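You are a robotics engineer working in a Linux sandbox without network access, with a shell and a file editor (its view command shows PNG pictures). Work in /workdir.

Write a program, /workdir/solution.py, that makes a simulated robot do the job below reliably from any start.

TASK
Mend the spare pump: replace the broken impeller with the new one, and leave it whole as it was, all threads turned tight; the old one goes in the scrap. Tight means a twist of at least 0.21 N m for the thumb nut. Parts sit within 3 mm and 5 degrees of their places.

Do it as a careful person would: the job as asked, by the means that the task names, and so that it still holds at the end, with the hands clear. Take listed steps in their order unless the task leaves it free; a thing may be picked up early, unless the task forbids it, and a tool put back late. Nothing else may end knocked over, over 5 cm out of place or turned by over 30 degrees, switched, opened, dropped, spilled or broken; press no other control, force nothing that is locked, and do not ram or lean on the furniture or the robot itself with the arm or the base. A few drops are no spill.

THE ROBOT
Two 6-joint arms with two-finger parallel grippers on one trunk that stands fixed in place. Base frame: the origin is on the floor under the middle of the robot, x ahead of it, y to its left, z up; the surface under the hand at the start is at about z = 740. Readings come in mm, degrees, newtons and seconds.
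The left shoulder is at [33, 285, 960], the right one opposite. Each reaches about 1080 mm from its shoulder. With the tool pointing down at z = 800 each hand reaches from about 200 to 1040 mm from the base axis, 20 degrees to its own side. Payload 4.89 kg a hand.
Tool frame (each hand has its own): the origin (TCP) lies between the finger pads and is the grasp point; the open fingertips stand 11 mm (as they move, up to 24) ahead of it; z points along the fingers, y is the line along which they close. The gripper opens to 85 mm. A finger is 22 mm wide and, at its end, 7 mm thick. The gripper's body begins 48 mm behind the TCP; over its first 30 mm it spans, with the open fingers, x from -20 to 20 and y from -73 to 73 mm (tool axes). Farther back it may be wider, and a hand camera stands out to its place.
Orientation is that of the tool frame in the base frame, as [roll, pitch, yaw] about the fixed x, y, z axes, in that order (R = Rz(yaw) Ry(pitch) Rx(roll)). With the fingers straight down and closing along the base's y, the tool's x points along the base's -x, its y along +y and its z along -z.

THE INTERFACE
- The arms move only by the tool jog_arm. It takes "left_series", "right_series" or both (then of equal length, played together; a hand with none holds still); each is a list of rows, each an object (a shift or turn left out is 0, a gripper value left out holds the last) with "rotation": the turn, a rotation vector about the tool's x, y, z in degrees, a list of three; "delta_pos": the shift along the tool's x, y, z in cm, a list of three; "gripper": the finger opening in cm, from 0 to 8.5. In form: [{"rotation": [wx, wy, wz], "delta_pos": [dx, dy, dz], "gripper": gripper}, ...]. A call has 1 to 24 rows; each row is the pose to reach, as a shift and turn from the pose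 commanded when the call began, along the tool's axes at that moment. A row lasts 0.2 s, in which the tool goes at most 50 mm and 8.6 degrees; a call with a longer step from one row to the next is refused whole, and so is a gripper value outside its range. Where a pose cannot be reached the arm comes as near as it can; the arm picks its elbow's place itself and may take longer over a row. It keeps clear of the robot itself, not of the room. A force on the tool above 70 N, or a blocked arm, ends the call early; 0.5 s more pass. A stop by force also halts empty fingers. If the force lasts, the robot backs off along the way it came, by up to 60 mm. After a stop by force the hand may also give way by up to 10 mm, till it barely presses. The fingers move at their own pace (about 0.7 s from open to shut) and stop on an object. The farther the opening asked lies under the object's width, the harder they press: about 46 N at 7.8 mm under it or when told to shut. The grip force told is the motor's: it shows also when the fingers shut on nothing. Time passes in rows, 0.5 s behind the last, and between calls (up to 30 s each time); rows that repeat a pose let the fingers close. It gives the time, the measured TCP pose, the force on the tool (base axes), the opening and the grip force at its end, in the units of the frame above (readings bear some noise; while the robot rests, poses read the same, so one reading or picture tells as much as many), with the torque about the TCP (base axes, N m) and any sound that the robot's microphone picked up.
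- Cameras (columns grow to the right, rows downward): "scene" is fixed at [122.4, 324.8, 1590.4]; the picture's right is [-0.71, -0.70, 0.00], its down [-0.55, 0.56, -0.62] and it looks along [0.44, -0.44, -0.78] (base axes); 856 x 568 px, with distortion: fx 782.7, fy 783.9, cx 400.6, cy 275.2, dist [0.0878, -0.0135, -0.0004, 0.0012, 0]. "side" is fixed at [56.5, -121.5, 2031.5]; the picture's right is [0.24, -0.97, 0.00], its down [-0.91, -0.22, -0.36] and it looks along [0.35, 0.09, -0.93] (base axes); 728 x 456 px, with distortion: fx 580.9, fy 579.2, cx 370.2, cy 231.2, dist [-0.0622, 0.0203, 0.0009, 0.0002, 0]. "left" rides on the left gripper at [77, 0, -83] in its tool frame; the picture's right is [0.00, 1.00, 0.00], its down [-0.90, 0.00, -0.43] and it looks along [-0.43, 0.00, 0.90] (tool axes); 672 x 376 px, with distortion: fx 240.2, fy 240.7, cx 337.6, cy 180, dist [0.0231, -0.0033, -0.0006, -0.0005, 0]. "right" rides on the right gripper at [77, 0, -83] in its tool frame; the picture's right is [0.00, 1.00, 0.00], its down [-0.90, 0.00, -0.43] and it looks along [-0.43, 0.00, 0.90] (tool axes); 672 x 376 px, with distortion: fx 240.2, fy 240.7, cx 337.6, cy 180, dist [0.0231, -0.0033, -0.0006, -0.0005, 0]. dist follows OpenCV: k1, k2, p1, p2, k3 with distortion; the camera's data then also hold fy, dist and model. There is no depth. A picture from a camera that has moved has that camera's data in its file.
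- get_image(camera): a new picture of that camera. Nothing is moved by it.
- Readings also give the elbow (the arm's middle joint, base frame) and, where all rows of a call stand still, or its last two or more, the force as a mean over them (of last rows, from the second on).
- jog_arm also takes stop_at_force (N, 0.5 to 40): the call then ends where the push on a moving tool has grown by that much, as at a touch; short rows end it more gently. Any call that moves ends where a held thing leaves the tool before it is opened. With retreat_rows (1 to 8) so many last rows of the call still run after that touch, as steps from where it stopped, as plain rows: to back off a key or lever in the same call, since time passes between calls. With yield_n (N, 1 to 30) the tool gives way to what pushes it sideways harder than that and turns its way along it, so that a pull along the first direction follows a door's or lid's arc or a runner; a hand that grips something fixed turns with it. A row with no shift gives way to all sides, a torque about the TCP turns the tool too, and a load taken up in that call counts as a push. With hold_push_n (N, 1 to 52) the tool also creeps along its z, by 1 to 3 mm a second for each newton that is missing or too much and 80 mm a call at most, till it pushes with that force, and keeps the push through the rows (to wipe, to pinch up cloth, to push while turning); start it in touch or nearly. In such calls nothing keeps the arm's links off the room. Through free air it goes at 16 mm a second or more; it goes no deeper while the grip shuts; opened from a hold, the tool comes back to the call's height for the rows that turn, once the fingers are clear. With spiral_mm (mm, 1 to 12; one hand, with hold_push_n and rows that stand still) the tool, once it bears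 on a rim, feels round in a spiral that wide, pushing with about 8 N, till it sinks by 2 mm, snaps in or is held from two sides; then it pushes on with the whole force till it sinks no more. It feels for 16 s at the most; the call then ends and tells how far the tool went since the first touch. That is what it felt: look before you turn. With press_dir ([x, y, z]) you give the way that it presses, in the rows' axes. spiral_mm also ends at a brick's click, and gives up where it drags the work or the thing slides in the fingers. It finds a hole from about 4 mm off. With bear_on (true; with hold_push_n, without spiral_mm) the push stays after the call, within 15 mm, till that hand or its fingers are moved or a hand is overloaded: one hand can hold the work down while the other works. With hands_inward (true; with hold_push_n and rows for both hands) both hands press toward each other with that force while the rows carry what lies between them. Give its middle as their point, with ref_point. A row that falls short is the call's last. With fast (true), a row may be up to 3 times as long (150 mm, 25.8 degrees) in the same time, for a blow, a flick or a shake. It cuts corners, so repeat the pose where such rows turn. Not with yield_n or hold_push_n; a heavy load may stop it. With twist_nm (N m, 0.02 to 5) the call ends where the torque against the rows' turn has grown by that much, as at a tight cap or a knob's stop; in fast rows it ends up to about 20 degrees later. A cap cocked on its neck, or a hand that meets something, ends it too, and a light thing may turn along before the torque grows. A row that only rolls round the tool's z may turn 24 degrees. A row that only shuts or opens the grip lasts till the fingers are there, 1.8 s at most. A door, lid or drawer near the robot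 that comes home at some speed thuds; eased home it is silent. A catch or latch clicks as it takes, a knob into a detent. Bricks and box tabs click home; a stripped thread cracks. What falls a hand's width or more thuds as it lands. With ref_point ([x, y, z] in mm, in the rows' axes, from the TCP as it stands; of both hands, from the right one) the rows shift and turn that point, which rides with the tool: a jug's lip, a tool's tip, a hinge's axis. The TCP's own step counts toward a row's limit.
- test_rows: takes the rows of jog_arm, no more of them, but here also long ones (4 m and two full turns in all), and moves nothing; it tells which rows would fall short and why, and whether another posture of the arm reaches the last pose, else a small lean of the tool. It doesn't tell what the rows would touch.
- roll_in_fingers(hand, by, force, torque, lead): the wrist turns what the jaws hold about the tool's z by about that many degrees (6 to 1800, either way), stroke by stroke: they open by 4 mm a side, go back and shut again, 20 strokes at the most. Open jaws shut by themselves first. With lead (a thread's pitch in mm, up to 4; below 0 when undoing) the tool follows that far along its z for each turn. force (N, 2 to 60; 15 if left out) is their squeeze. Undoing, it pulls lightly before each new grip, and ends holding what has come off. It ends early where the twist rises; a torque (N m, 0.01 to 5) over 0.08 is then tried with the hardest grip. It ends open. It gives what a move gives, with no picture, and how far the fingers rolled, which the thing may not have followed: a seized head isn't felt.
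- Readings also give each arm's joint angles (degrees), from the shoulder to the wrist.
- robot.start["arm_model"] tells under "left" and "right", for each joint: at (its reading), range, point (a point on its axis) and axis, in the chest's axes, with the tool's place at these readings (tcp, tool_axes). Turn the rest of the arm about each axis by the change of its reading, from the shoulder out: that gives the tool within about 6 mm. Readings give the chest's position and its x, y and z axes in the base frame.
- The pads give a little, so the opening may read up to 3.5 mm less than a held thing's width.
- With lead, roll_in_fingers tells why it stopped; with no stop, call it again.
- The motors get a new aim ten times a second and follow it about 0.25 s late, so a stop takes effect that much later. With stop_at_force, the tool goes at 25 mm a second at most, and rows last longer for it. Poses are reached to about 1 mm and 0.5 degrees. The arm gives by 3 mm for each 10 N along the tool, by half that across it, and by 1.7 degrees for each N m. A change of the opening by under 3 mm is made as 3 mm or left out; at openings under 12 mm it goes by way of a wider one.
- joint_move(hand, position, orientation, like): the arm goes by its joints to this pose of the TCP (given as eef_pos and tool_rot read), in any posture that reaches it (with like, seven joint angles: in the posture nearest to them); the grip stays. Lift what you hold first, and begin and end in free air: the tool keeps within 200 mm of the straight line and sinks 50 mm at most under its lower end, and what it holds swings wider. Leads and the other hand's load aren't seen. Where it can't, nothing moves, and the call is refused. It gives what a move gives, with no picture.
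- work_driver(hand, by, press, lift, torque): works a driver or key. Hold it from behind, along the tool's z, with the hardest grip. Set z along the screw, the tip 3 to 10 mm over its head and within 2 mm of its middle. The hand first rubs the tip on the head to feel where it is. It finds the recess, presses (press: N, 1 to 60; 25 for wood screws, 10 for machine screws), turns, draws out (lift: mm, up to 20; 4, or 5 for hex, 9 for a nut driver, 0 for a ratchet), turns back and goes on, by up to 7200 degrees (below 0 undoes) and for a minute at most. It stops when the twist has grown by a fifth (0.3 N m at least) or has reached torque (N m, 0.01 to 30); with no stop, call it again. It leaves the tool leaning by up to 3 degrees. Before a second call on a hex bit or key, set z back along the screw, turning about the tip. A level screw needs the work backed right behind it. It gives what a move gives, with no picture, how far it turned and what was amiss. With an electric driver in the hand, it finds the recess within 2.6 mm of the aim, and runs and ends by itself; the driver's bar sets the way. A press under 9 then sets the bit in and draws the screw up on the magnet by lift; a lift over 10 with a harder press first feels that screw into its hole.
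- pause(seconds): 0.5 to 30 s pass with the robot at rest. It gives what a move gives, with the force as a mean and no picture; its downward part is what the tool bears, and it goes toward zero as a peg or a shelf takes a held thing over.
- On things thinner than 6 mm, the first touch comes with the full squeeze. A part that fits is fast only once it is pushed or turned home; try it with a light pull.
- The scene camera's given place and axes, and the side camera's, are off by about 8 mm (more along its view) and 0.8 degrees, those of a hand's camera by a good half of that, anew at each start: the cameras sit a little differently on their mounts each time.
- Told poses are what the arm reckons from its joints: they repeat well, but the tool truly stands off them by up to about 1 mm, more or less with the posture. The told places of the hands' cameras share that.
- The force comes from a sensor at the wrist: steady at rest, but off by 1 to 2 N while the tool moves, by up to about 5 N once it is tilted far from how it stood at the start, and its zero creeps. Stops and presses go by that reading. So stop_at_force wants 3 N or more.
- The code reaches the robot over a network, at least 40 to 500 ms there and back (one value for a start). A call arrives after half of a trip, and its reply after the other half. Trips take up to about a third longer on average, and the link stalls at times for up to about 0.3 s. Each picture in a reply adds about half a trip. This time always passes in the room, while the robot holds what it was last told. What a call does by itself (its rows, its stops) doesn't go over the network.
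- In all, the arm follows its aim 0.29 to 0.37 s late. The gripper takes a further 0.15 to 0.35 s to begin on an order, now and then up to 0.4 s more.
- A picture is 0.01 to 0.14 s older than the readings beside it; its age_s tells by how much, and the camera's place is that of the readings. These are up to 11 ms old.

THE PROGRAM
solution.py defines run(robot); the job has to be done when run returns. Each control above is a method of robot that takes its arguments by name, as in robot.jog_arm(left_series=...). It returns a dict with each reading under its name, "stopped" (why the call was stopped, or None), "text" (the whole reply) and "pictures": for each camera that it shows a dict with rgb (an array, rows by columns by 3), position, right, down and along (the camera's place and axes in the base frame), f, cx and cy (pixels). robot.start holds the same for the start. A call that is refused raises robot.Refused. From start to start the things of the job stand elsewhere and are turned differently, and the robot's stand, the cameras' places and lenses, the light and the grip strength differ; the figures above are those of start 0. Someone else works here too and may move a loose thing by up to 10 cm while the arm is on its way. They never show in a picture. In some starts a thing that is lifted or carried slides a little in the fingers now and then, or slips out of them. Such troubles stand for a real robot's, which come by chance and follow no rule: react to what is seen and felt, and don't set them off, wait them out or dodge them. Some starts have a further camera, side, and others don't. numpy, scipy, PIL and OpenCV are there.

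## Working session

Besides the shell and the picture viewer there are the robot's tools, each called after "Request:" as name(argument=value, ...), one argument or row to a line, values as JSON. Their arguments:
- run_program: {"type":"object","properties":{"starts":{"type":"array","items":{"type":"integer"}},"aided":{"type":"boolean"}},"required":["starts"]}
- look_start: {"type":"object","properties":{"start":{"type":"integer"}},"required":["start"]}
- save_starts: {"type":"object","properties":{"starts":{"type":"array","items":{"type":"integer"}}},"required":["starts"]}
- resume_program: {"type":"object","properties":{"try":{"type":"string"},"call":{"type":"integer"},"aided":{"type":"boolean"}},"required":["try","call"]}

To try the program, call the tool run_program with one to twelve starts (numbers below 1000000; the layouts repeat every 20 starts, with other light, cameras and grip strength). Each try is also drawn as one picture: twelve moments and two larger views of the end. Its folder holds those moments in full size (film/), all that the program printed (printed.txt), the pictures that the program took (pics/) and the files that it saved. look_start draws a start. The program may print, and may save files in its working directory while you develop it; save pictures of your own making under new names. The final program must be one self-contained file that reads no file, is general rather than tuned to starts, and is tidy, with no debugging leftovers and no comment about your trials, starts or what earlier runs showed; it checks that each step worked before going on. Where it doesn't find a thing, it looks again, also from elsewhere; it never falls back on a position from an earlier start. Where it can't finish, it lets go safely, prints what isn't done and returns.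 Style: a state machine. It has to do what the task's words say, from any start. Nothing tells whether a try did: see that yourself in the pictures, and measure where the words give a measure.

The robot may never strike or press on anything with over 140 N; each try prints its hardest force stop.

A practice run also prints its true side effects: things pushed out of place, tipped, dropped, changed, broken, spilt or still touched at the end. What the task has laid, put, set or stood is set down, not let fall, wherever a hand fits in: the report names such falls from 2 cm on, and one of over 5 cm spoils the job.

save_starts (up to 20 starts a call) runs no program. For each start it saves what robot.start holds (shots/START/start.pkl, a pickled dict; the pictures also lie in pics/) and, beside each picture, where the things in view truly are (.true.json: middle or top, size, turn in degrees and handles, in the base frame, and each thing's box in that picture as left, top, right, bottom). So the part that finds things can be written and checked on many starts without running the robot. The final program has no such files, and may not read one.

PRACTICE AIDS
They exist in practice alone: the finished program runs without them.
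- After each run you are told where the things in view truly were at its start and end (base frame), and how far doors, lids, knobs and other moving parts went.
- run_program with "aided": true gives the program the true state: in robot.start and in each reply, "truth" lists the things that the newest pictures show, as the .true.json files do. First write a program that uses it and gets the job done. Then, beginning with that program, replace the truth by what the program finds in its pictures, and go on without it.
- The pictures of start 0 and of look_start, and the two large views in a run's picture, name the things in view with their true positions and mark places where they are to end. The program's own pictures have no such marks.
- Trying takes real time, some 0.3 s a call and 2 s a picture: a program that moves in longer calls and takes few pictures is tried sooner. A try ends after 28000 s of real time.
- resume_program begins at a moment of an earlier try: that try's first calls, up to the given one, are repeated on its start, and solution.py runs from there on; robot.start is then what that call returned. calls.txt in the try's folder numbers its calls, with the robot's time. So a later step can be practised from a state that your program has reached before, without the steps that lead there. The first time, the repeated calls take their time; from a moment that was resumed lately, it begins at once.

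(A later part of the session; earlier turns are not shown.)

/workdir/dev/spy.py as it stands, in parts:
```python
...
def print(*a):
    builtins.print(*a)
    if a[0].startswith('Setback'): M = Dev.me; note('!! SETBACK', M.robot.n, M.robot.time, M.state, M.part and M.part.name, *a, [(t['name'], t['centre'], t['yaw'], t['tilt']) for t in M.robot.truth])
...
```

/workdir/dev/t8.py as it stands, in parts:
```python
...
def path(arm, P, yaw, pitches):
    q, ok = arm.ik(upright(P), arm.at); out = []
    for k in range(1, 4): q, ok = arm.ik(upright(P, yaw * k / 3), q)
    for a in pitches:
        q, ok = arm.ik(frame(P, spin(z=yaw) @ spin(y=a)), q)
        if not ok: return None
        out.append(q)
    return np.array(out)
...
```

```bash
cd /workdir; sed -n 1,330p src/60_job.py
```

```text
# ---------------------------------------------------------------- the job

ASIDE, SCRAPPED, FITTED, TIGHT = 'laid aside', 'put in the scrap', 'fitted', 'turned tight'


class Mender:
    """The state machine. Each state is a method that returns the next one.

    A job takes one part to one goal: the table, the scrap, its seat in the pump, or tight."""

    def __init__(self, robot):
        self.robot = robot
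        self.left, self.right = Hand(robot, 'left'), Hand(robot, 'right')
        self.hand = self.left
        self.mount = np.eye(4)              # the left camera's pose against its told one
        self.pump = self.table = self.tray = None
        self.parts, self.jobs, self.failed_spots = [], [], []
        self.part = self.goal = None
        self.grip = self.way = None         # how the part is to be taken, and the hand's pose in its frame
        self.hold = None                    # the held part's pose in the hand's frame
        self.effort = 0
        self.random = np.random.default_rng(0)

    def run(self):
        state = self.find_pump
        while state and self.effort <= PATIENCE:
            try:
                state = state()
            except (Trouble, ValueError, cv2.error) as trouble:     # the last two from a picture with nothing to fit
                print(f'Setback: {trouble}.')
                self.effort += 1
                state = self.recover
        if state:
            self.give_up()

    # ------------------------------------------------------------ seeing

    def look(self):
        picture = self.robot.get_image(camera='left')['pictures']['left']
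        return View(picture, self.left.pose, self.left.opening, self.mount)

    def look_from(self, x, y, height, yaw=0.0, pitch=0.0):
        """A picture from this place, counted from the pump's foot; after setbacks, from a little elsewhere."""
        x, y = (x, y) + self.random.uniform(-5, 5, 2) * np.clip(self.effort - 2, 0, 8)
        place = self.pump[:3, 3] + [np.clip(x, -150, 170), np.clip(y, -320, 320), height]
        with suppress(OutOfReach):
            self.travel(frame(place, spin(z=yaw) @ spin(y=-pitch)))
        return self.look()

    def map_table(self):
        views = [self.look_from(-70, -20, 340), self.look_from(-70, 170, 340)]
        self.table = TableMap(views, self.pump, self.table and self.table.colour)

    def in_tray(self, pose):
        return np.abs((inv(self.tray.pose) @ pose)[:2, 3]).max() < 50

    def ground(self, part, pose):
        """The height of the table or of the tray's floor under the part."""
        return self.pump[2, 3] + (TRAY_FLOOR if part is not self.tray and self.in_tray(pose) else 0)

    def masked(self, part, view, height):
        """The view without the part's twin, and without what the pump may hide of a thing at this height."""
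        kind = part.kind
        hull = np.r_[ring(kind.radius + 3, -3), ring(kind.radius + 3, kind.height + 3)]
        bodies = [carry(other.pose, hull) for other in self.parts if other is not part and other.kind is kind]
        if height < self.pump[2, 3] + 100:
            bodies += [body for body in pump_bodies(self.pump) if body[:, 2].max() > height + 15]
        return view.without(bodies)

    def could_be(self, part, view, pose):
        """Whether the thing at this pose is in view and has the part's colour."""
        colours = view.colours(carry(pose, part.kind.core))
        if len(colours) < 4 or Match(view, part.kind.shape, pose, 2).share < 0.4:
            return False
        tint = self.table.tint(colours)
        return np.all(tint > part.colour[0]) and np.all(tint < part.colour[1])

    def sightings(self, part, view, centre, reach, level):
        """The poses at which the view may show the part lying on this level, each with its quality."""
        kind, height = part.kind, self.pump[2, 3] + level
        view, found = self.masked(part, view.by_redness() if kind is TRAY else view, height), []
        for tilt in kind.tilts + kind.leans:
            leeway = (4, 4, 4 if level else 1, 4, 4, 6) if level or tilt else (4, 4, 0.5, 0, 0, 6)
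            for guess in scan(view, kind.shape, kind.rests([*centre, height], tilt), reach, 3):
                pose, quality = refine([view], kind.shape, guess, leeway)
                if quality > 0.42 and self.could_be(part, view, pose):
                    found.append((pose, quality * part.odds(pose)))
        return found

    def examine(self, part, view, pose):
        """Takes two more pictures of a doubtful sighting, and fits its pose to all three."""
        kind, (x, y) = part.kind, pose[:2, 3] - self.pump[:2, 3]
        views = [view] + [self.look_from(x + 60, y + side, 250) for side in (110, -110)]
        views = [self.masked(part, view, kind.lowest(pose)) for view in views]
        views = [view for view in views if Match(view, kind.shape, pose, 2).share > 0.4]
        if len(views) < 2:
            return pose, 0.0
        return best_of((pose, quality * part.odds(pose) * (kind.lowest(pose) > self.pump[2, 3] - 5))
                       for pose, quality in triangulate(views, kind.shape, pose))

    def search(self, part):
        """Looks for a thing, first where it was and then all round the pump and on it."""
        kind, last = part.kind, part.pose[:2, 3] - self.pump[:2, 3]
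        places = sorted(box((-140, 0, 130), (-200, 0, 190), (0,))[:, :2], key=lambda place: norm(place - last))
        fits = []
        for place in [last] + places:
            view, centre = self.look_from(place[0] + 40, place[1], 250), self.pump[:2, 3] + place
            found = self.sightings(part, view, centre, 140, 0)
            if part.where == 'lost' and kind is not TRAY and norm(place) < 160:
                found += [fit for level in (62, 124, 146, 166)
                          for fit in self.sightings(part, view, self.pump[:2, 3], 85, level)]
            found.sort(key=lambda fit: -fit[1])
            tried = []
            for pose, quality in found:
                if any(fit[1] > SURE for fit in fits) or len(tried) == 3:
                    break
                plain = tilt_of(pose) < 0.1 and (kind is TRAY or quality > 0.7)
                if all(apart(pose, other) > 10 or pose[:3, 2] @ other[:3, 2] < 0.8 for other in tried):
                    tried.append(pose)
                    fits.append((pose, quality) if plain else self.examine(part, view, pose))
            if any(fit[1] > SURE for fit in fits):
                break
        pose, quality = best_of(fits)
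        if quality < 0.45:
            part.where = 'lost'
            raise Trouble(f'the {part.name} is not to be seen')
        self.settle(part, pose)

    def settle(self, part, pose):
        """Notes where a part was seen. It is stood straight if it nearly is, and keeps its turn if it can."""
        kind, ground, part.where = part.kind, self.ground(part, pose), 'loose'
        yaw = yaw_of(part.pose) + (wrap(yaw_of(pose) - yaw_of(part.pose), kind.period) if kind.period else 0)
        if abs(kind.lowest(pose) - ground) < 6:
            pose = raised(pose, ground - kind.lowest(pose))
        if tilt_of(pose) < 8 and abs(pose[2, 3] - ground) < 8:
            pose = upright([*pose[:2, 3], ground], yaw)
        elif (part.seat is not None and tilt_of(pose) < 5 and apart(pose, part.seat) < 3
              and abs(wrap(yaw - yaw_of(part.seat), 180)) < (4 if kind.period else 180)):
            pose, part.where = raised(part.seat, max(pose[2, 3] - part.seat[2, 3], 0)), 'seat'
        elif not kind.period:
            pose = frame(pose[:3, 3], spin(z=np.degrees(np.arctan2(pose[1, 2], pose[0, 2]))) @ spin(y=tilt_of(pose)))
        part.pose = pose

    def confirm(self):
        """Checks from close by that the part lies where it is thought to, and measures its pose more finely."""
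        part, view = self.part, self.look()
        leeway = (3, 3, 0.3, 0, 0, 4 * bool(part.kind.period)) if tilt_of(part.pose) < 1 else (0.6, 0.6, 0.6, 2, 2, 3)
        pose, quality = best_of(refine([view], part.kind.shape, part.pose, leeway, (reach, 4, 3, 2, 1.5))
                                for reach in (3, 6, 10))
        if quality < 0.4:
            raise Trouble(f'the {part.name} is not where it was')
        part.pose = pose

    def gauge(self):
        """Measures how the part lies in the left hand's fingers. True if it was seen there."""
        kind, view = self.part.kind, self.look()
        leeway = (3, 1, 3, 1, 3, 6 if kind.period else 0)
        best = refine([view], kind.shape, self.hold, leeway, held=True)
        for step in [(x, 0, z, 0, pitch, yaw) for x, z in ((0, 0), (0, -4), (3, 0), (-3, 0)) for pitch in (0, 9, -9)
                     for yaw in ((0, 8, -8) if kind.period else (0,))][1:]:
            other = refine([view], kind.shape, nudged(self.hold, np.array(step, float)), leeway, held=True)
            if other[1] > best[1] + 0.03:
                best = other
        if best[1] < 0.35:
            return False
        self.hold = best[0]
        return True

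    def height_off_seat(self, part):
        """How far above its seat the part is seen to lie, or None if it is not seen there."""
        view, leeway = self.look(), (1, 1, 4, 0, 0, 1 if part.kind.period else 0)
        pose, quality = best_of(refine([view], part.kind.shape, raised(part.seat, z), leeway)
                                for z in np.arange(0, part.kind.entry + 2, 4))
        return pose[2, 3] - part.seat[2, 3] if quality > 0.35 and apart(pose, part.seat) < 3 else None

    # ------------------------------------------------------------ planning and moving

    def obstacles(self):
        things = [self.tray] + [part for part in self.parts if part is not self.part]
        return pump_columns(self.pump) + [column for thing in things for column in columns_of(thing.kind, thing.pose)]

    def merit(self, pose, opening, columns):
        """How well the hand can get to this pose: it wants room, to point down and to have its camera near."""
        room = self.table.hand_room(pose, opening, columns, np.outer([0, 36], pose[:3, 2])).min()
        merit = min(room, 18) + 2 * min(room - 3, 0) - 0.04 * abs(yaw_of(pose)) - 0.2 * tilt_of(pose)
        return merit - 200 * (not self.hand.can_turn_to(pose)) + self.random.uniform(0, max(self.effort - 3, 0))

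    def reachable(self, pose):
        """Whether the arm can travel to this pose, and draw back from it."""
        hand, level, hover = self.hand, self.safe_height(pose), backed(pose, 38)
        return hand.can_follow([raised(hand.aim, max(level - hand.aim[2, 3], 0)), raised(hover, level - hover[2, 3]),
                                hover, pose, raised(pose, level - pose[2, 3])])

    def plan_grasp(self):
        """Chooses how to take the part as it lies: along its axis if that goes, else leaning or by its foot."""
        part, kind, columns, plans = self.part, self.part.kind, self.obstacles(), []
        for grip, leans in ((kind.grip, (0, 14, -14, 28, -28, 42, -42, 54)), (kind.back_grip, range(-80, -200, -10))):
            for yaw, lean in ((yaw, lean) for yaw in grip.yaws for lean in leans):
                way = grip.pose(yaw, lean)
                pose = part.pose @ way
                if tilt_of(pose) > 43 or abs(pose[2, 1]) > (0.45 if lean in (0, -180) else 0.15):
                    continue
                half = grip.width / 2 + 5
                tips = carry(pose, box((-11, 11), (-half, half), (-finger_reach(grip.width),)))
                short = max(self.ground(part, part.pose) + 1.5 - tips[:, 2].min(), 0) / pose[2, 2]
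                cost = 3 * short + (30 if grip is kind.back_grip else 10 + 0.25 * abs(lean) if lean else 0)
                cost += 0.1 * abs(wrap(yaw - grip.yaws[0], 180)) if kind.period else 0
                way = backed(way, min(short, 4))
                plans.append((self.merit(part.pose @ way, grip.opening, columns) - cost, grip, way))
        for _, self.grip, self.way in sorted(plans, key=lambda plan: -plan[0])[:25]:
            if self.reachable(part.pose @ self.way):
                return
        raise Trouble(f'the {part.name} cannot be taken as it lies')

    def choose_spot(self):
        """A free spot for the part that leaves room for the larger ones still to be laid out."""
        waiting = [self.part] + [part for part, goal in self.jobs[1:] if goal == ASIDE]
        columns, table, yaw = self.obstacles(), self.table, yaw_of(self.pump)
        places = table.places[::2, ::2][table.room[::2, ::2] > 20]
        places = places[(norm(places[:, :2], axis=1) > 265) & (norm(places - self.pump[:3, 3], axis=1) < 300)]
        offset = places - self.pump[:3, 3]
        for part in sorted(waiting, key=lambda part: -part.kind.radius):
            kind, circles = part.kind, np.array(part.kind.columns, float)
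            centres = places[:, None] + carry(upright([0, 0, 0], yaw), circles[:, :3])
            radii = np.maximum(circles[:, 3], 28 if kind is NUT else 0)
            free = (table.at(table.room, centres) - radii).min(-1)
            free = np.minimum(free, gaps(centres, radii, [(x, y, 2000, radius) for x, y, _, radius in columns]))
            room = table.hand_room(upright([0, 0, 0], yaw) @ kind.grip.pose(), kind.grip.opening, columns, places)
            merit = np.minimum(free, 28) + np.minimum(room, 18)
            merit += (0.35 if kind is NUT else 0.04) * np.minimum(table.at(table.inland, places), 100)
            merit -= 0.04 * norm(offset, axis=1) + 0.25 * np.maximum(offset[:, 0] - 30, 0)
            merit -= 0.15 * np.maximum(-offset[:, 1] - 110, 0)
            merit -= 60 * sum(norm(places - spot[:3, 3], axis=1) < 35 for spot in self.failed_spots)
            usable = (free > 2) & (room > 4)
            if usable.any():
                spot = upright(places[usable][merit[usable].argmax()], yaw)
                if part is self.part:
                    return spot
                columns = columns + columns_of(kind, spot)
        raise Trouble(f'there is no room for the {self.part.name}')

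    def holding(self):
        return self.hold is not None and self.hand.held_width is not None

    def carried(self):
        """The held part's pose."""
        return self.hand.pose @ self.hold

    def level_hold(self):
        """The hold, without a tilt so small that it is likely an error of measure."""
        return self.hold if tilt_of(self.hold) > 3.5 else upright(self.hold[:3, 3], yaw_of(self.hold))

    def safe_height(self, goal):
        """The height at which the hand and its load pass over the pump on their way to this pose."""
        drop = 30 if self.hold is None else max(pose[2, 3] - self.part.kind.lowest(pose @ self.hold)
                                                for pose in (self.hand.aim, goal))
        return self.pump[2, 3] + PUMP.height + 15 + max(drop, 30)

    def rise(self, level):
        if self.hand.aim[2, 3] < level - 2:
            self.hand.go(raised(self.hand.aim, level - self.hand.aim[2, 3]), 45 if self.hold is None else 22)

    def travel(self, goal, opening=None):
        """Goes up, across and, ready to stop at a touch, down to a pose."""
        hand, step, level = self.hand, 45 if self.hold is None else 22, self.safe_height(goal)
        turns = abs(wrap(yaw_of(goal) - hand.yaw)) > 15 or hand.aim[:3, 2] @ goal[:3, 2] < 0.98
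        if turns or apart(hand.aim, goal) > 10:
            self.rise(level)
            if goal[2, 3] < level:
                hand.go(raised(goal, level - goal[2, 3]), step, opening)
        guard = {'stop_at_force': 8} if goal[2, 3] < min(level, hand.aim[2, 3]) - 1 else {}
        hand.go(goal, step, opening, **guard)

    def let_go(self):
        self.hold = None
        self.hand.release()
        with suppress(OutOfReach):
            self.hand.go(backed(self.hand.aim, 32), 11)

    def work_with(self, hand):
        self.hand = hand
        (self.right if hand is self.left else self.left).park()

    # ------------------------------------------------------------ states: getting ready

    def find_pump(self):
        self.work_with(self.left)
        for x, y in ((470, 20), (470, 220), (670, 20), (380, -150), (670, 220)):
            self.hand.go(upright([x + 10 * self.effort, y, TABLE + 420]), opening=85)
            pose, quality = spot_pump(self.look(), (x, y), 170, np.arange(0, 180, 5))
            if quality > 0.45:
                self.pump = upright([*pose[:2, 3], TABLE], wrap(yaw_of(pose), 180))
                return self.calibrate
        raise Trouble('the pump is not to be seen')

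    def calibrate(self):
        """Finds the pump's pose and the camera's seat on the hand together, from views all round the pump."""
        views, poses, self.mount = [], [], np.eye(4)
        for place in ((0, 0, 330, 0), (-60, 0, 240, 0, 25), (0, 0, 245, 85), (0, 0, 245, -160), (0, 0, 245, -80),
                      (0, 0, 245, 0)):
            view = self.look_from(*place)
            pose, quality = spot_pump(view, self.pump[:2, 3], 30, yaw_of(self.pump) + np.array([0, 3, -3]))
            if quality > 0.4:
                views.append(view)
                poses.append(pose)
        if len(views) < 4:
            raise Trouble('the pump was not seen well enough')
        self.mount, self.pump = bundle(views, poses, self.pump)
        if np.median([Match(view, PUMP.shape, self.pump, 2).quality() for view in views]) < 0.4:
            raise Trouble('the views of the pump disagree')
        return self.survey

    def survey(self):
        """Finds the new impeller and the scrap tray, and lists the jobs."""
        def seated(name, kind, colour, y=0.0):
            seat = self.pump @ frame([0, y, kind.seat])
            return Part(name, kind, colour, seat, seat)
        nuts = [seated('left thumb nut', NUT, BRASS, STUD), seated('right thumb nut', NUT, BRASS, -STUD)]
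        stack = nuts + [seated('strainer', STRAINER, BLACK), seated('cover', COVER, GREY)]
        old = seated('broken impeller', IMPELLER, BROWN)
        new = Part('new impeller', IMPELLER, WHITE, upright(self.pump[:3, 3] + [0, 170, 0]), old.seat, 'loose')
        self.tray = Part('scrap tray', TRAY, RED, upright(self.pump[:3, 3] + [0, -170, 0]), None, 'loose')
        self.parts = stack + [old, new]
        self.map_table()
        self.search(new)
        self.search(self.tray)
        self.jobs = [(part, ASIDE) for part in stack] + [(old, SCRAPPED), (new, FITTED)]
        self.jobs += [(part, FITTED) for part in stack[::-1]] + [(nut, TIGHT) for nut in nuts[::-1]] + [(old, SCRAPPED)]
```

```bash
cd /workdir; sed -n 330,643p src/60_job.py
```

```text
        self.jobs += [(part, FITTED) for part in stack[::-1]] + [(nut, TIGHT) for nut in nuts[::-1]] + [(old, SCRAPPED)]
        return self.next_job

    def next_job(self):
        if not self.jobs:
            return self.finish
        self.part, self.goal = self.jobs[0]
        self.effort, self.failed_spots = 0, []
        if self.goal == TIGHT:
            return self.tighten
        return self.approach if self.part.where == 'seat' else self.locate

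    def job_done(self):
        print(f'{self.part.name}: {self.goal}')
        self.jobs.pop(0)
        return self.next_job

    # ------------------------------------------------------------ states: taking a part

    def locate(self):
        """Finds the part, which may already be at its goal."""
        part = self.part
        self.effort += 1
        self.work_with(self.left)
        if self.goal == SCRAPPED:
            self.search(self.tray)
        self.search(part)
        if part.kind.lowest(part.pose) < self.pump[2, 3] + 12:
            if self.goal == SCRAPPED and self.in_tray(part.pose):
                return self.job_done
            if self.goal == ASIDE and apart(part.pose, self.choose_spot()) < 25:
                return self.job_done
        return self.approach

    def approach(self):
        """Makes sure of a place to put the part, and hovers over it."""
        part = self.part
        if part.where == 'seat':
            self.grip, self.way = part.kind.grip, part.kind.grip.pose()
        else:
            self.plan_grasp()
        if self.goal == ASIDE or tilt_of(self.way) > 10:
            self.map_table()
            self.choose_spot()
        self.travel(backed(part.pose @ self.way, 36), self.grip.opening)
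        if part.where != 'seat':
            self.confirm()
        return self.grasp

    def grasp(self):
        hand, part = self.hand, self.part
        pose = part.pose @ self.way
        hand.go(backed(pose, 30), 10)
        if hand.feel(pose, 4, 5) and (inv(pose) @ hand.pose)[2, 3] > 2:
            raise Trouble(f'the fingers met something over the {part.name}')
        if part.where == 'seat' and part.kind is NUT:
            return self.unscrew
        if not hand.take(self.grip.width):
            raise Trouble(f'the fingers did not close on the {part.name}')
        self.hold = inv(hand.pose) @ part.pose
        return self.lift

    def stroke(self):
        """The wrist's yaws at the ends of a stroke on the nut."""
        low, high = self.hand.yaw_range(self.part.seat[:3, 3])
        return max(low, -165), min(high, 115)

    def unscrew(self):
        """Turns the nut stroke by stroke, until a light pull shows that it is off its thread."""
        hand, part, grip = self.hand, self.part, self.grip
        low, high = self.stroke()
        for _ in range(16):
            hand.roll(low, grip.opening)
            slack = hand.force[2]
            hand.roll(high, grip.width - 8, rise=PULL, rest=3)
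            if abs(hand.opening - grip.width) > 3:
                raise Trouble(f'the fingers did not close on the {part.name}')
            if hand.force[2] > slack - 5:
                hand.held_width, self.hold = hand.opening, inv(self.way)
                return self.lift
            hand.move(raised(hand.aim, (high - low) / 360 * PITCH - PULL))
        raise Trouble(f'the {part.name} does not come off')

    def lift(self):
        """Draws the part straight up. Only an impeller on its shaft needs force for that."""
        hand, part, start = self.hand, self.part, self.hand.aim
        guard = {} if part.where == 'seat' and part.kind is IMPELLER else {'stop_at_force': 10}
        part.where = 'hand'
        if not hand.move(raised(start, part.kind.entry + 6), 3, rest=1, **guard):
            hand.feel(start, 3, 15)
            self.let_go()
            raise Trouble(f'the {part.name} is stuck')
        if self.grip is part.kind.back_grip:
            return self.hand_over
        if self.goal == ASIDE or tilt_of(self.way) > 10:
            return self.lay_down
        return self.scrap if self.goal == SCRAPPED else self.fit

    def hand_over(self):
        """Holds a toppled part level for the right hand, which takes it by its top and can stand it up."""
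        left, right, part, grip = self.left, self.right, self.part, self.part.kind.grip
        slant = np.degrees(np.arctan2(self.hold[0, 2], self.hold[2, 2])) % 360
        for heading in (-50, -70, -30):
            meeting = upright([460, -80, self.pump[2, 3] + 385], heading)
            self.travel(meeting)
            left.go(meeting @ frame(turn=spin(y=90 - slant)))
            self.gauge()
            pose = min((self.carried() @ grip.pose(yaw) for yaw in grip.yaws), key=lambda pose: pose[2, 0])
            if right.can_follow([backed(pose, 130), pose]):
                break
        else:
            raise Trouble(f'the right hand cannot get to the {part.name}')
        right.go(backed(pose, 130), opening=grip.opening)
        right.go(backed(pose, 45), 20)
        if right.feel(pose, 3, 4) and (inv(pose) @ right.pose)[2, 3] > 3 or not right.take(grip.width):
            raise Trouble(f'the right hand did not get the {part.name}')
        self.hold = inv(right.pose) @ self.carried()
        left.release()
        self.work_with(right)
        right.go(upright(right.aim[:3, 3]))
        return self.lay_down

    # ------------------------------------------------------------ states: putting a part away

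    def set_down(self, spot):
        """Stands the held part on this spot."""
        hand, part, columns = self.hand, self.part, self.obstacles()
        yaws = range(-180, 180, 15)
        if part.kind.period:
            yaw = yaw_of(self.carried())
            yaws = yaw + wrap(yaw_of(spot) - yaw, 180) + np.array([0, 180])
        poses = [upright(spot[:3, 3], yaw) @ inv(self.level_hold()) for yaw in yaws]
        poses.sort(key=lambda pose: -self.merit(pose, part.kind.grip.opening, columns))
        pose = next(filter(self.reachable, poses), None)
        if pose is None or self.table.hand_room(pose, part.kind.grip.opening, columns)[0] < -3:
            raise Trouble(f'the hand cannot get to the place for the {part.name}')
        spot = pose @ self.level_hold()
        self.travel(raised(pose, 45))
        if hand is self.left:
            self.gauge()
        pose = spot @ inv(self.level_hold())
        hand.go(raised(pose, 45))
        if hand.feel(raised(pose, 9), 5, 4) or not hand.feel(raised(pose, -10), 1.2, 3):
            raise Trouble(f'the {part.name} cannot be stood here')
        part.pose, part.where = upright([*self.carried()[:2, 3], spot[2, 3]], yaw_of(spot)), 'loose'
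        self.let_go()

    def lay_down(self):
        spot = self.choose_spot()
        try:
            self.set_down(spot)
        except Trouble:
            if self.holding():
                self.failed_spots.append(spot)
            raise
        if self.goal != ASIDE or self.hand is self.right:
            return self.locate
        self.confirm()
        return self.job_done

    def scrap(self):
        self.search(self.tray)
        self.set_down(raised(self.tray.pose, TRAY_FLOOR))
        return self.locate

    # ------------------------------------------------------------ states: putting a part into the pump

    def seat_pose(self):
        """The hand's pose with the held part in its seat."""
        part, hold = self.part, self.level_hold()
        if not part.kind.period:
            return upright(part.seat[:3, 3], yaw_of(hold)) @ inv(hold)
        pose = part.seat @ inv(hold)
        return pose if self.hand.can_turn_to(pose) else part.seat @ upright([0, 0, 0], 180) @ inv(hold)

    def fit(self):
        """Puts the part on its studs or shaft; where it catches, it is measured anew and tried a little aside."""
        hand, part, kind = self.hand, self.part, self.part.kind
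        self.travel(raised(self.seat_pose(), kind.entry + 16))
        for x, y in ((0, 0), (0, 0), (0.9, 0), (-0.9, 0), (0, 0.9), (0, -0.9), (1.8, 0), (-1.8, 0)):
            if not self.gauge():
                raise Trouble(f'the {part.name} is not seen in the fingers')
            pose = nudged(self.seat_pose(), np.array([x, y, 0, 0, 0, 0]))
            hand.go(raised(pose, kind.entry + 5), 8)
            if self.enter(pose):
                part.pose, part.where = raised(part.seat, self.carried()[2, 3] - part.seat[2, 3]), 'seat'
                if kind is NUT:
                    return self.screw_on
                self.let_go()
                return self.press_home if kind is IMPELLER else self.check_seat
            hand.go(raised(hand.aim, pose[2, 3] + kind.entry + 16 - hand.aim[2, 3]), 6)
        raise Trouble(f'the {part.name} does not go in')

    def enter(self, pose):
        """Lowers the part toward this pose of the hand. True if it went on."""
        hand, kind = self.hand, self.part.kind

        def height():
            return self.carried()[2, 3] - self.part.seat[2, 3]
        if kind is IMPELLER:
            if hand.feel(raised(pose, kind.entry - 5), 1.2, 5) and height() > kind.entry - 3.5:
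                return False
            hand.feel(raised(pose, -2), 3, 12)
            return height() < kind.entry - 3.5
        hand.feel(raised(pose, -4), 1.2, 4)
        return height() < (kind.entry - 1.2 if kind is NUT else 2)

    def press_home(self):
        """Pushes the impeller down its shaft with the shut fingertips."""
        hand, part = self.hand, self.part
        top = upright(part.seat[:3, 3] + [0, 0, IMPELLER.height + finger_reach(0)], hand.yaw)
        self.travel(raised(top, IMPELLER.entry + 8))
        hand.set_fingers(0)
        if not hand.feel(raised(top, -5), 2.5, 4):
            raise Trouble(f'the {part.name} is not on its shaft')
        hand.move(hand.aim, rest=11, hold_push_n=48)
        height = hand.pose[2, 3] - top[2, 3]
        hand.go(raised(hand.aim, 25), 8)
        if abs(height) > 2.5:
            raise Trouble(f'the {part.name} does not go home')
        return self.check_seat

    def screw_on(self):
        """Takes the nut anew along its stud for each stroke, and turns it down until it meets the strainer."""
        hand, part, grip = self.hand, self.part, NUT.grip
        low, high = self.stroke()
        self.hold = None
        for _ in range(14):
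            hand.set_fingers(grip.opening)
            hand.go(upright(carry(part.pose, grip.pose()[:3, 3]), hand.yaw), 5)
            hand.roll(high)
            if not hand.roll(low, grip.width - 8, press=1.2, twist_nm=0.12):
                self.let_go()
                return self.check_seat
            if abs(hand.opening - grip.width) > 3:
                break
            part.pose = raised(part.seat, max(part.pose[2, 3] - part.seat[2, 3] - (high - low) / 360 * PITCH, 0))
        raise Trouble(f'the {part.name} does not turn home')

    def check_seat(self):
        part = self.part
        self.travel(upright(part.seat[:3, 3] + [0, 0, part.kind.grip_height + 50], yaw_of(self.pump)), 85)
        height = self.height_off_seat(part)
        if height is None or height > 2:
            raise Trouble(f'the {part.name} is not in its seat')
        part.pose = part.seat
        return self.job_done

    def tighten(self):
        """Turns the nut on in small steps, until the wrist has borne the twist over four of them."""
        hand, part, grip = self.hand, self.part, NUT.grip
        pose = upright(carry(part.seat, grip.pose()[:3, 3]), 60)
        self.travel(raised(pose, 30), grip.opening)
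        hand.feel(pose, 4, 5)
        slack, twists, borne = hand.twist, [0.0] * 4, 0.0
        if not hand.take(grip.width):
            raise Trouble(f'the fingers did not close on the {part.name}')
        while borne < TWIST and hand.yaw > self.stroke()[0] + 5:
            hand.roll(hand.yaw - 4, rest=2)
            twists.append(hand.twist - slack)
            borne = max(borne, np.mean(twists[-4:]))
        if borne < LEAST_TWIST:
            raise Trouble(f'the {part.name} is not tight yet')
        print(f'The {part.name} has borne {borne:.2f} N m.')
        self.let_go()
        return self.job_done

    # ------------------------------------------------------------ states: setbacks and the end

    def recover(self):
        """Lays down what is still held, or else gets the hand clear and looks for the part anew."""
        hand, part = self.hand, self.part
        self.work_with(hand)
        if self.holding():
            if tilt_of(self.hold) < 60:
                return self.lay_down
            self.travel(raised(part.pose @ self.way, 20))       # held by its foot, it can only go back as it lay
            hand.feel(raised(hand.aim, -30), 1.5, 3)
        elif self.hold is not None:
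            part.pose = upright([*self.carried()[:2, 3], self.pump[2, 3]], yaw_of(self.carried()))
        self.let_go()
        if not self.jobs:
            return self.finish if part else self.find_pump
        if self.goal == TIGHT:
            return self.tighten
        part.where = 'lost'
        return self.locate

    def finish(self):
        view = self.look_from(-20, 0, 300)
        pose, quality = refine([view], PUMP.shape, self.pump, (2, 2, 2, 0, 0, 2))
        if quality > 0.4 and norm(pose[:3, 3] - self.pump[:3, 3]) < 3:
            print('The pump is mended, and the broken impeller is in the scrap.')
        else:
            print('Every step was done, but the pump does not look whole.')

    def give_up(self):
        """Puts down what is held, gets the hands clear and tells what is left to do."""
        with suppress(Trouble):
            self.work_with(self.hand)
            if self.holding():
                with suppress(Trouble):
                    self.set_down(self.choose_spot())
            if self.holding():
                self.hand.feel(raised(self.hand.aim, self.pump[2, 3] - self.part.kind.lowest(self.carried()) - 5), 5)
        with suppress(Trouble):
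            self.let_go()
            self.hand.park()
        left_over = dict.fromkeys(f'{part.name} {goal}' for part, goal in self.jobs)
        print('Not done:', '; '.join(left_over) or ('the last look at the pump' if self.part else 'the whole repair'))


def run(robot):
    Mender(robot).run()
```

```bash
cd /workdir; python3 - <<'E'
from PIL import Image, ImageDraw
import glob,os
fs=sorted(glob.glob('runs/032_start118/pics/*_left.png'))
print([os.path.basename(f)[:3] for f in fs])
sel=[f for f in fs if 147<=int(os.path.basename(f)[:3])<=237][:20]
W,H=448,251
im=Image.new('RGB',(W*4,H*5))
for i,f in enumerate(sel):
    a=Image.open(f).convert('RGB').resize((W,H))
    ImageDraw.Draw(a).text((4,4),os.path.basename(f),fill=(255,255,0))
    im.paste(a,(i%4*W,i//4*H))
im.save('v/s118.png')
E
```

```text
['000', '006', '009', '011', '014', '018', '021', '023', '026', '028', '031', '033', '036', '038', '041', '044', '088', '096', '099', '101', '141', '147', '151', '153', '164', '167', '169', '172', '174', '177', '187', '190', '192', '195', '197', '200', '209', '228', '231', '233', '235', '237', '249', '255', '258', '260', '272', '279', '289', '294', '302', '304', '306', '310', '318', '332', '335', '339', '348', '356', '359', '364', '372', '378', '381', '386', '394', '435', '437', '441', '450', '454', '495', '540', '542', '544']
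```

View /workdir/v/s118.png

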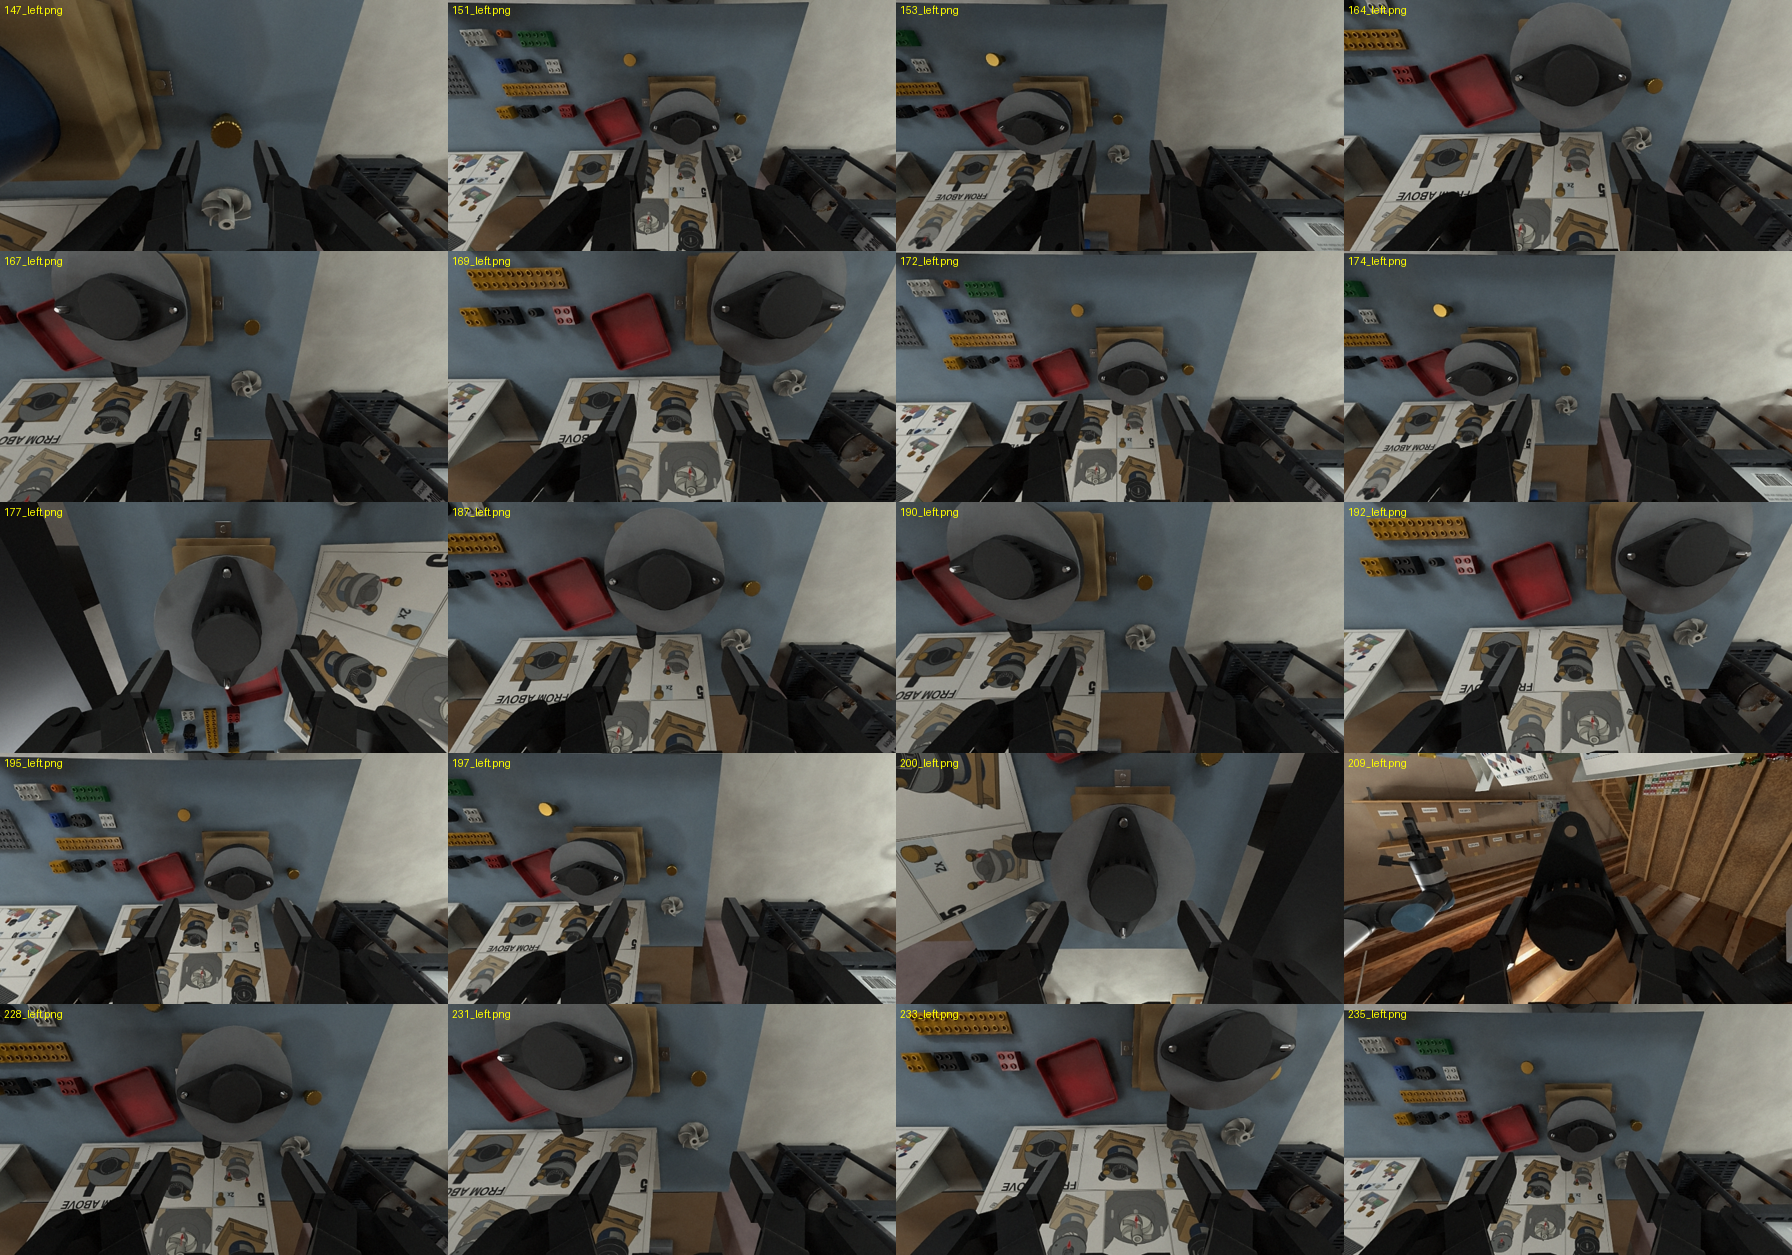

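```bash
cd /workdir; cat src/30_parts.py; ls dev
```

```text
# ---------------------------------------------------------------- the pump's parts

STUD = 56.0                 # from the pump's axis


def nut_shape():
    shape = Shape().circle(13.8, 34, 32).circle(13.8, 22, 32, -1).circle(7.5, 0, 16, -1)
    shape.hole(3.2, 0, 10, face=-1)
    return shape.solid(13.8, 22, 34, flank=3).solid(7.5, 0, 22, flank=6)


def strainer_shape(holes=True, boss=32.9, ear=11.1):
    """A cap on a flange: two ears joined to a round boss by straight sides."""
    shape = Shape().circle(27.4, 23.8, 36).solid(27.4, 5, 23.8).solid(boss - 0.5, 0, 5)
    lean = np.arcsin((boss - ear) / STUD)
    arcs = np.r_[np.linspace(0.08, lean, 3, endpoint=False), np.full(12, lean), np.linspace(lean + 0.12, 1.45, 5)]
    out = np.r_[np.zeros(3), np.linspace(0, 1, 12), np.ones(5)]
    for sy in (1, -1):
        for sx in (1, -1):
            normals = np.c_[sx * np.cos(arcs), sy * np.sin(arcs), 0 * arcs]
            points = normals * (boss + out * (ear - boss))[:, None] + np.outer(out, [0, sy * STUD, 0])
            shape.edge(points + [0, 0, 5], normals).edge(points, normals, -1)
        if holes:
            shape.hole(3.9, 5, 10, (0, sy * STUD)).hole(3.9, 0, 10, (0, sy * STUD), -1)
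    return shape


def cover_shape():
    shape = Shape().circle(68.2, 5, 64).circle(68.2, 0, 64, -1).circle(20, 21, 16).hole(15, 21, 32).solid(20, 5, 21)
    for y in (STUD, -STUD):
        shape.hole(3.9, 5, 14, (0, y)).hole(3.9, 0, 14, (0, y), -1)
    return shape.hole(15, 0, 32, face=-1).solid(68.2, 0, 5)


def impeller_shape():
    shape = Shape().circle(35.3, 3, 48).circle(35.3, 0, 48, -1).circle(10.4, 29, 24, crease=True).hole(5.1, 29, 20)
    return shape.hole(5.1, 0, 20, face=-1).solid(10.4, 3, 29).solid(35.3, 0, 3)


def pump_shape():
    """The closed pump, from the table up."""
    shape = Shape().circle(68.2, 145, 72).add(strainer_shape(holes=False), np.array([0, 0, 145.0]))
    for y in (STUD, -STUD):
        shape.add(Shape().circle(13.8, 34, 28).solid(13.8, 22, 34).solid(7.5, 0, 22), np.array([0, y, 150.0]))
    return shape


def pump_bodies(pump):
    """Convex bodies that fill the pump and its stand."""
    return [carry(pump, body) for body in (np.r_[ring(60, 62), ring(69, 135), ring(69, 146), ring(29, 170)],
                                           box((-62, 62), (-82, 82), (0, 62)))]


def tray_shape():
    shape = Shape()
    for turn in (spin(z=90 * k) for k in range(4)):
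        side = np.c_[np.full(14, 60.0), np.linspace(-46, 46, 14), np.zeros(14)] @ turn.T
        normals = np.tile(turn[:, 0], (14, 1))
        shape.edge(side + [0, 0, 25], normals).edge(side, normals, -1)
    return shape


@dataclass
class Grip:
    """A way to hold a part: the point between the pads, in the part's frame, and the hand's turns about it."""
    centre: tuple
    width: float
    yaws: tuple = tuple(range(0, 360, 15))

    @property
    def opening(self):
        return min(self.width + 14, 85)

    def pose(self, yaw=None, lean=0.0):
        """The hand's pose in the part's frame. The fingertips reach a little past the centre."""
        turn = upright([0, 0, 0], self.yaws[0] if yaw is None else yaw)
        return backed(turn @ frame(self.centre, spin(y=lean)), finger_reach(self.width) - 6.5)


@dataclass
class Kind:
    """What the program knows of a sort of part. Heights count from its foot."""
    shape: Shape
    columns: tuple                  # (x, y, top, radius), which cover it
    core: np.ndarray                # points inside it, for its colour
    period: float = 0.0             # its symmetry in yaw; 0 if it is round
    tilts: tuple = (0,)             # in which it comes to rest on a flat top
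    leans: tuple = ()               # other tilts, which it may have against something
    grip: Grip = None               # from above
    back_grip: Grip = None          # from its foot, when it has toppled
    seat: float = 0.0               # its foot above the table, when it is in the pump
    entry: float = 0.0              # above its seat, where it first meets studs or shaft

    @property
    def radius(self):
        return max(np.hypot(x, y) + radius for x, y, _, radius in self.columns)

    @property
    def height(self):
        return max(column[2] for column in self.columns)

    @property
    def grip_height(self):
        return self.grip.pose()[2, 3]

    def lowest(self, pose):
        return carry(pose, self.shape.points)[:, 2].min()

    def rests(self, place, tilt):
        """Its poses with this tilt, turned every way, on a surface at this place."""
        ways = np.linspace(0, 360, max(1, round(24 * np.sin(np.radians(tilt)))), endpoint=False)
        yaws = np.arange(0, self.period, 5 if len(ways) == 1 else 12) if self.period else (0,)
        poses = [frame(place, spin(z=way) @ spin(y=tilt) @ spin(z=yaw)) for way in ways for yaw in yaws]
        return [raised(pose, place[2] - self.lowest(pose)) for pose in poses]


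NECK_FLATS = tuple(np.arange(22.5, 360, 45))
TRAY_FLOOR = 4.0
TRAY_WALL = [(x, y) for x in range(-57, 58, 6) for y in range(-57, 58, 6) if 57 in (abs(x), abs(y))]

NUT = Kind(nut_shape(), columns=((0, 0, 34, 14),), core=np.r_[ring(11, 28, 12), ring(5.5, 10, 8)],
           tilts=(0, 75, 90, 180), leans=(35, 115, 145),
           grip=Grip((0, 0, 27.5), 27.5), back_grip=Grip((0, 0, 7), 15), seat=150, entry=9)
STRAINER = Kind(strainer_shape(),
                columns=((0, 0, 24, 33), (0, 30, 5, 22), (0, -30, 5, 22), (0, STUD, 5, 11), (0, -STUD, 5, 11)),
                core=ring(15, 12), period=180, tilts=(0, 180), leans=(12, 25),
                grip=Grip((0, 0, 18.8), 56, tuple(range(0, 360, 30))), back_grip=Grip((0, 0, -1), 66, (90, 270)),
                seat=145, entry=14)
COVER = Kind(cover_shape(), columns=((0, 0, 5, 68), (0, 0, 21, 20)), core=ring(42, 2),
             period=180, tilts=(0, 180), leans=(12, 25, 162),
             grip=Grip((0, 0, 15), 38, NECK_FLATS), back_grip=Grip((0, 39.2, 1.5), 58, NECK_FLATS), seat=140, entry=19)
IMPELLER = Kind(impeller_shape(), columns=((0, 0, 16, 35), (0, 0, 29, 11)), core=ring(22, 2),
                tilts=(0, 180, 148), leans=(15, 30),
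                grip=Grip((0, 0, 21.5), 19.7), back_grip=Grip((0, 0, 1.5), 70.5), seat=122, entry=24)
TRAY = Kind(tray_shape(), columns=tuple((x, y, 25, 6) for x, y in TRAY_WALL), core=ring(47, TRAY_FLOOR), period=90)
PUMP = Kind(pump_shape(), columns=((0, 0, 184, 72),), core=None, period=180)

# Colours against the table's, from and to: warmth, greenness, brightness.
BRASS = (0.7, 0.08, 0.1), (3.0, 0.7, 5.0)
BLACK = (-0.2, -0.2, 0.0), (0.5, 0.2, 0.68)
GREY = (-0.1, -0.15, 0.55), (0.4, 0.15, 2.2)
WHITE = (0.04, -0.15, 0.4), (0.46, 0.15, 3.5)
BROWN = (0.46, -0.2, 0.2), (1.0, 0.12, 1.3)
RED = (0.6, -1.2, 0.2), (2.0, -0.2, 1.6)


@dataclass(eq=False)
class Part:
    name: str
    kind: Kind
    colour: tuple
    pose: np.ndarray                # where it was last seen
    seat: np.ndarray = None         # where it belongs in the pump
    where: str = 'seat'             # seat, hand, loose or lost

    def odds(self, pose):
        """A sighting counts for more where the part was left, and for less if it needs something to lean on."""
        if self.where == 'loose' and norm(pose[:3, 3] - self.pose[:3, 3]) < 8 and tilt_of(pose) < 5:
            return 1.2
        return 1.0 if np.abs(tilt_of(pose) - np.array(self.kind.tilts)).min() < 8 else 0.8


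def spot_pump(view, centre, reach, yaws):
    """The pump's pose as one view shows it, and its quality. The camera's distance may be well off."""
    guesses = [guess for z in (0, 10, -10)
               for guess in scan(view, PUMP.shape, [upright([*centre, TABLE + z], yaw) for yaw in yaws], reach, 2)]
    return best_of(refine([view], PUMP.shape, guess, (8, 8, 8, 0.5, 0.5, 4), (5, 4, 3, 2, 1.5)) for guess in guesses)


def bundle(views, poses, pump):
    """Fits the camera's seat on the hand and the pump's pose to all views, from a first fit in each."""
    x, leeway = np.zeros(12), (6, 6, 6, 1, 1, 1, 20, 20, 2, 0, 0, 10)
    for reach, scales in ((2, (40, 3)), (2, (1,)), (1.5, (1,)), (1.5, (0.8,))):
        matches = [Match(view, PUMP.shape, pose, reach) for view, pose in zip(views, poses)]

        def errors(x):
            return np.concatenate([match.errors(nudged(pump, x[6:]), match.view.told @ nudged(np.eye(4), x[:6]))
                                   for match in matches])
        for scale in scales:
            x = robust_fit(errors, np.concatenate([match.weight for match in matches]), x, leeway, scale)
        for view in views:
            view.correct(nudged(np.eye(4), x[:6]))
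        poses = [nudged(pump, x[6:])] * len(views)
    return nudged(np.eye(4), x[:6]), poses[0]
base.py
cam.py
chaos1.py
chaos2.py
chaos3.py
d.sh
e1.py
e10.py
e11.py
e12.py
e13.py
e14.py
e15.py
e16.py
e17.py
e18.py
e19.py
e2.py
e3.py
e4.py
e5.py
e6.py
e7.py
e8.py
e9.py
ed.py
kin.py
look1.py
mk.sh
mont.py
off.py
probe1.py
probe2.py
probe3.py
rep.py
sb.py
spy.py
t1.py
t10.py
t11.py
t12.py
t13.py
t14.py
t15.py
t16.py
t17.py
t18.py
t2.py
t3.py
t4.py
t5.py
t6.py
t7.py
t8.py
t9.py
tw.py
vt.py
```

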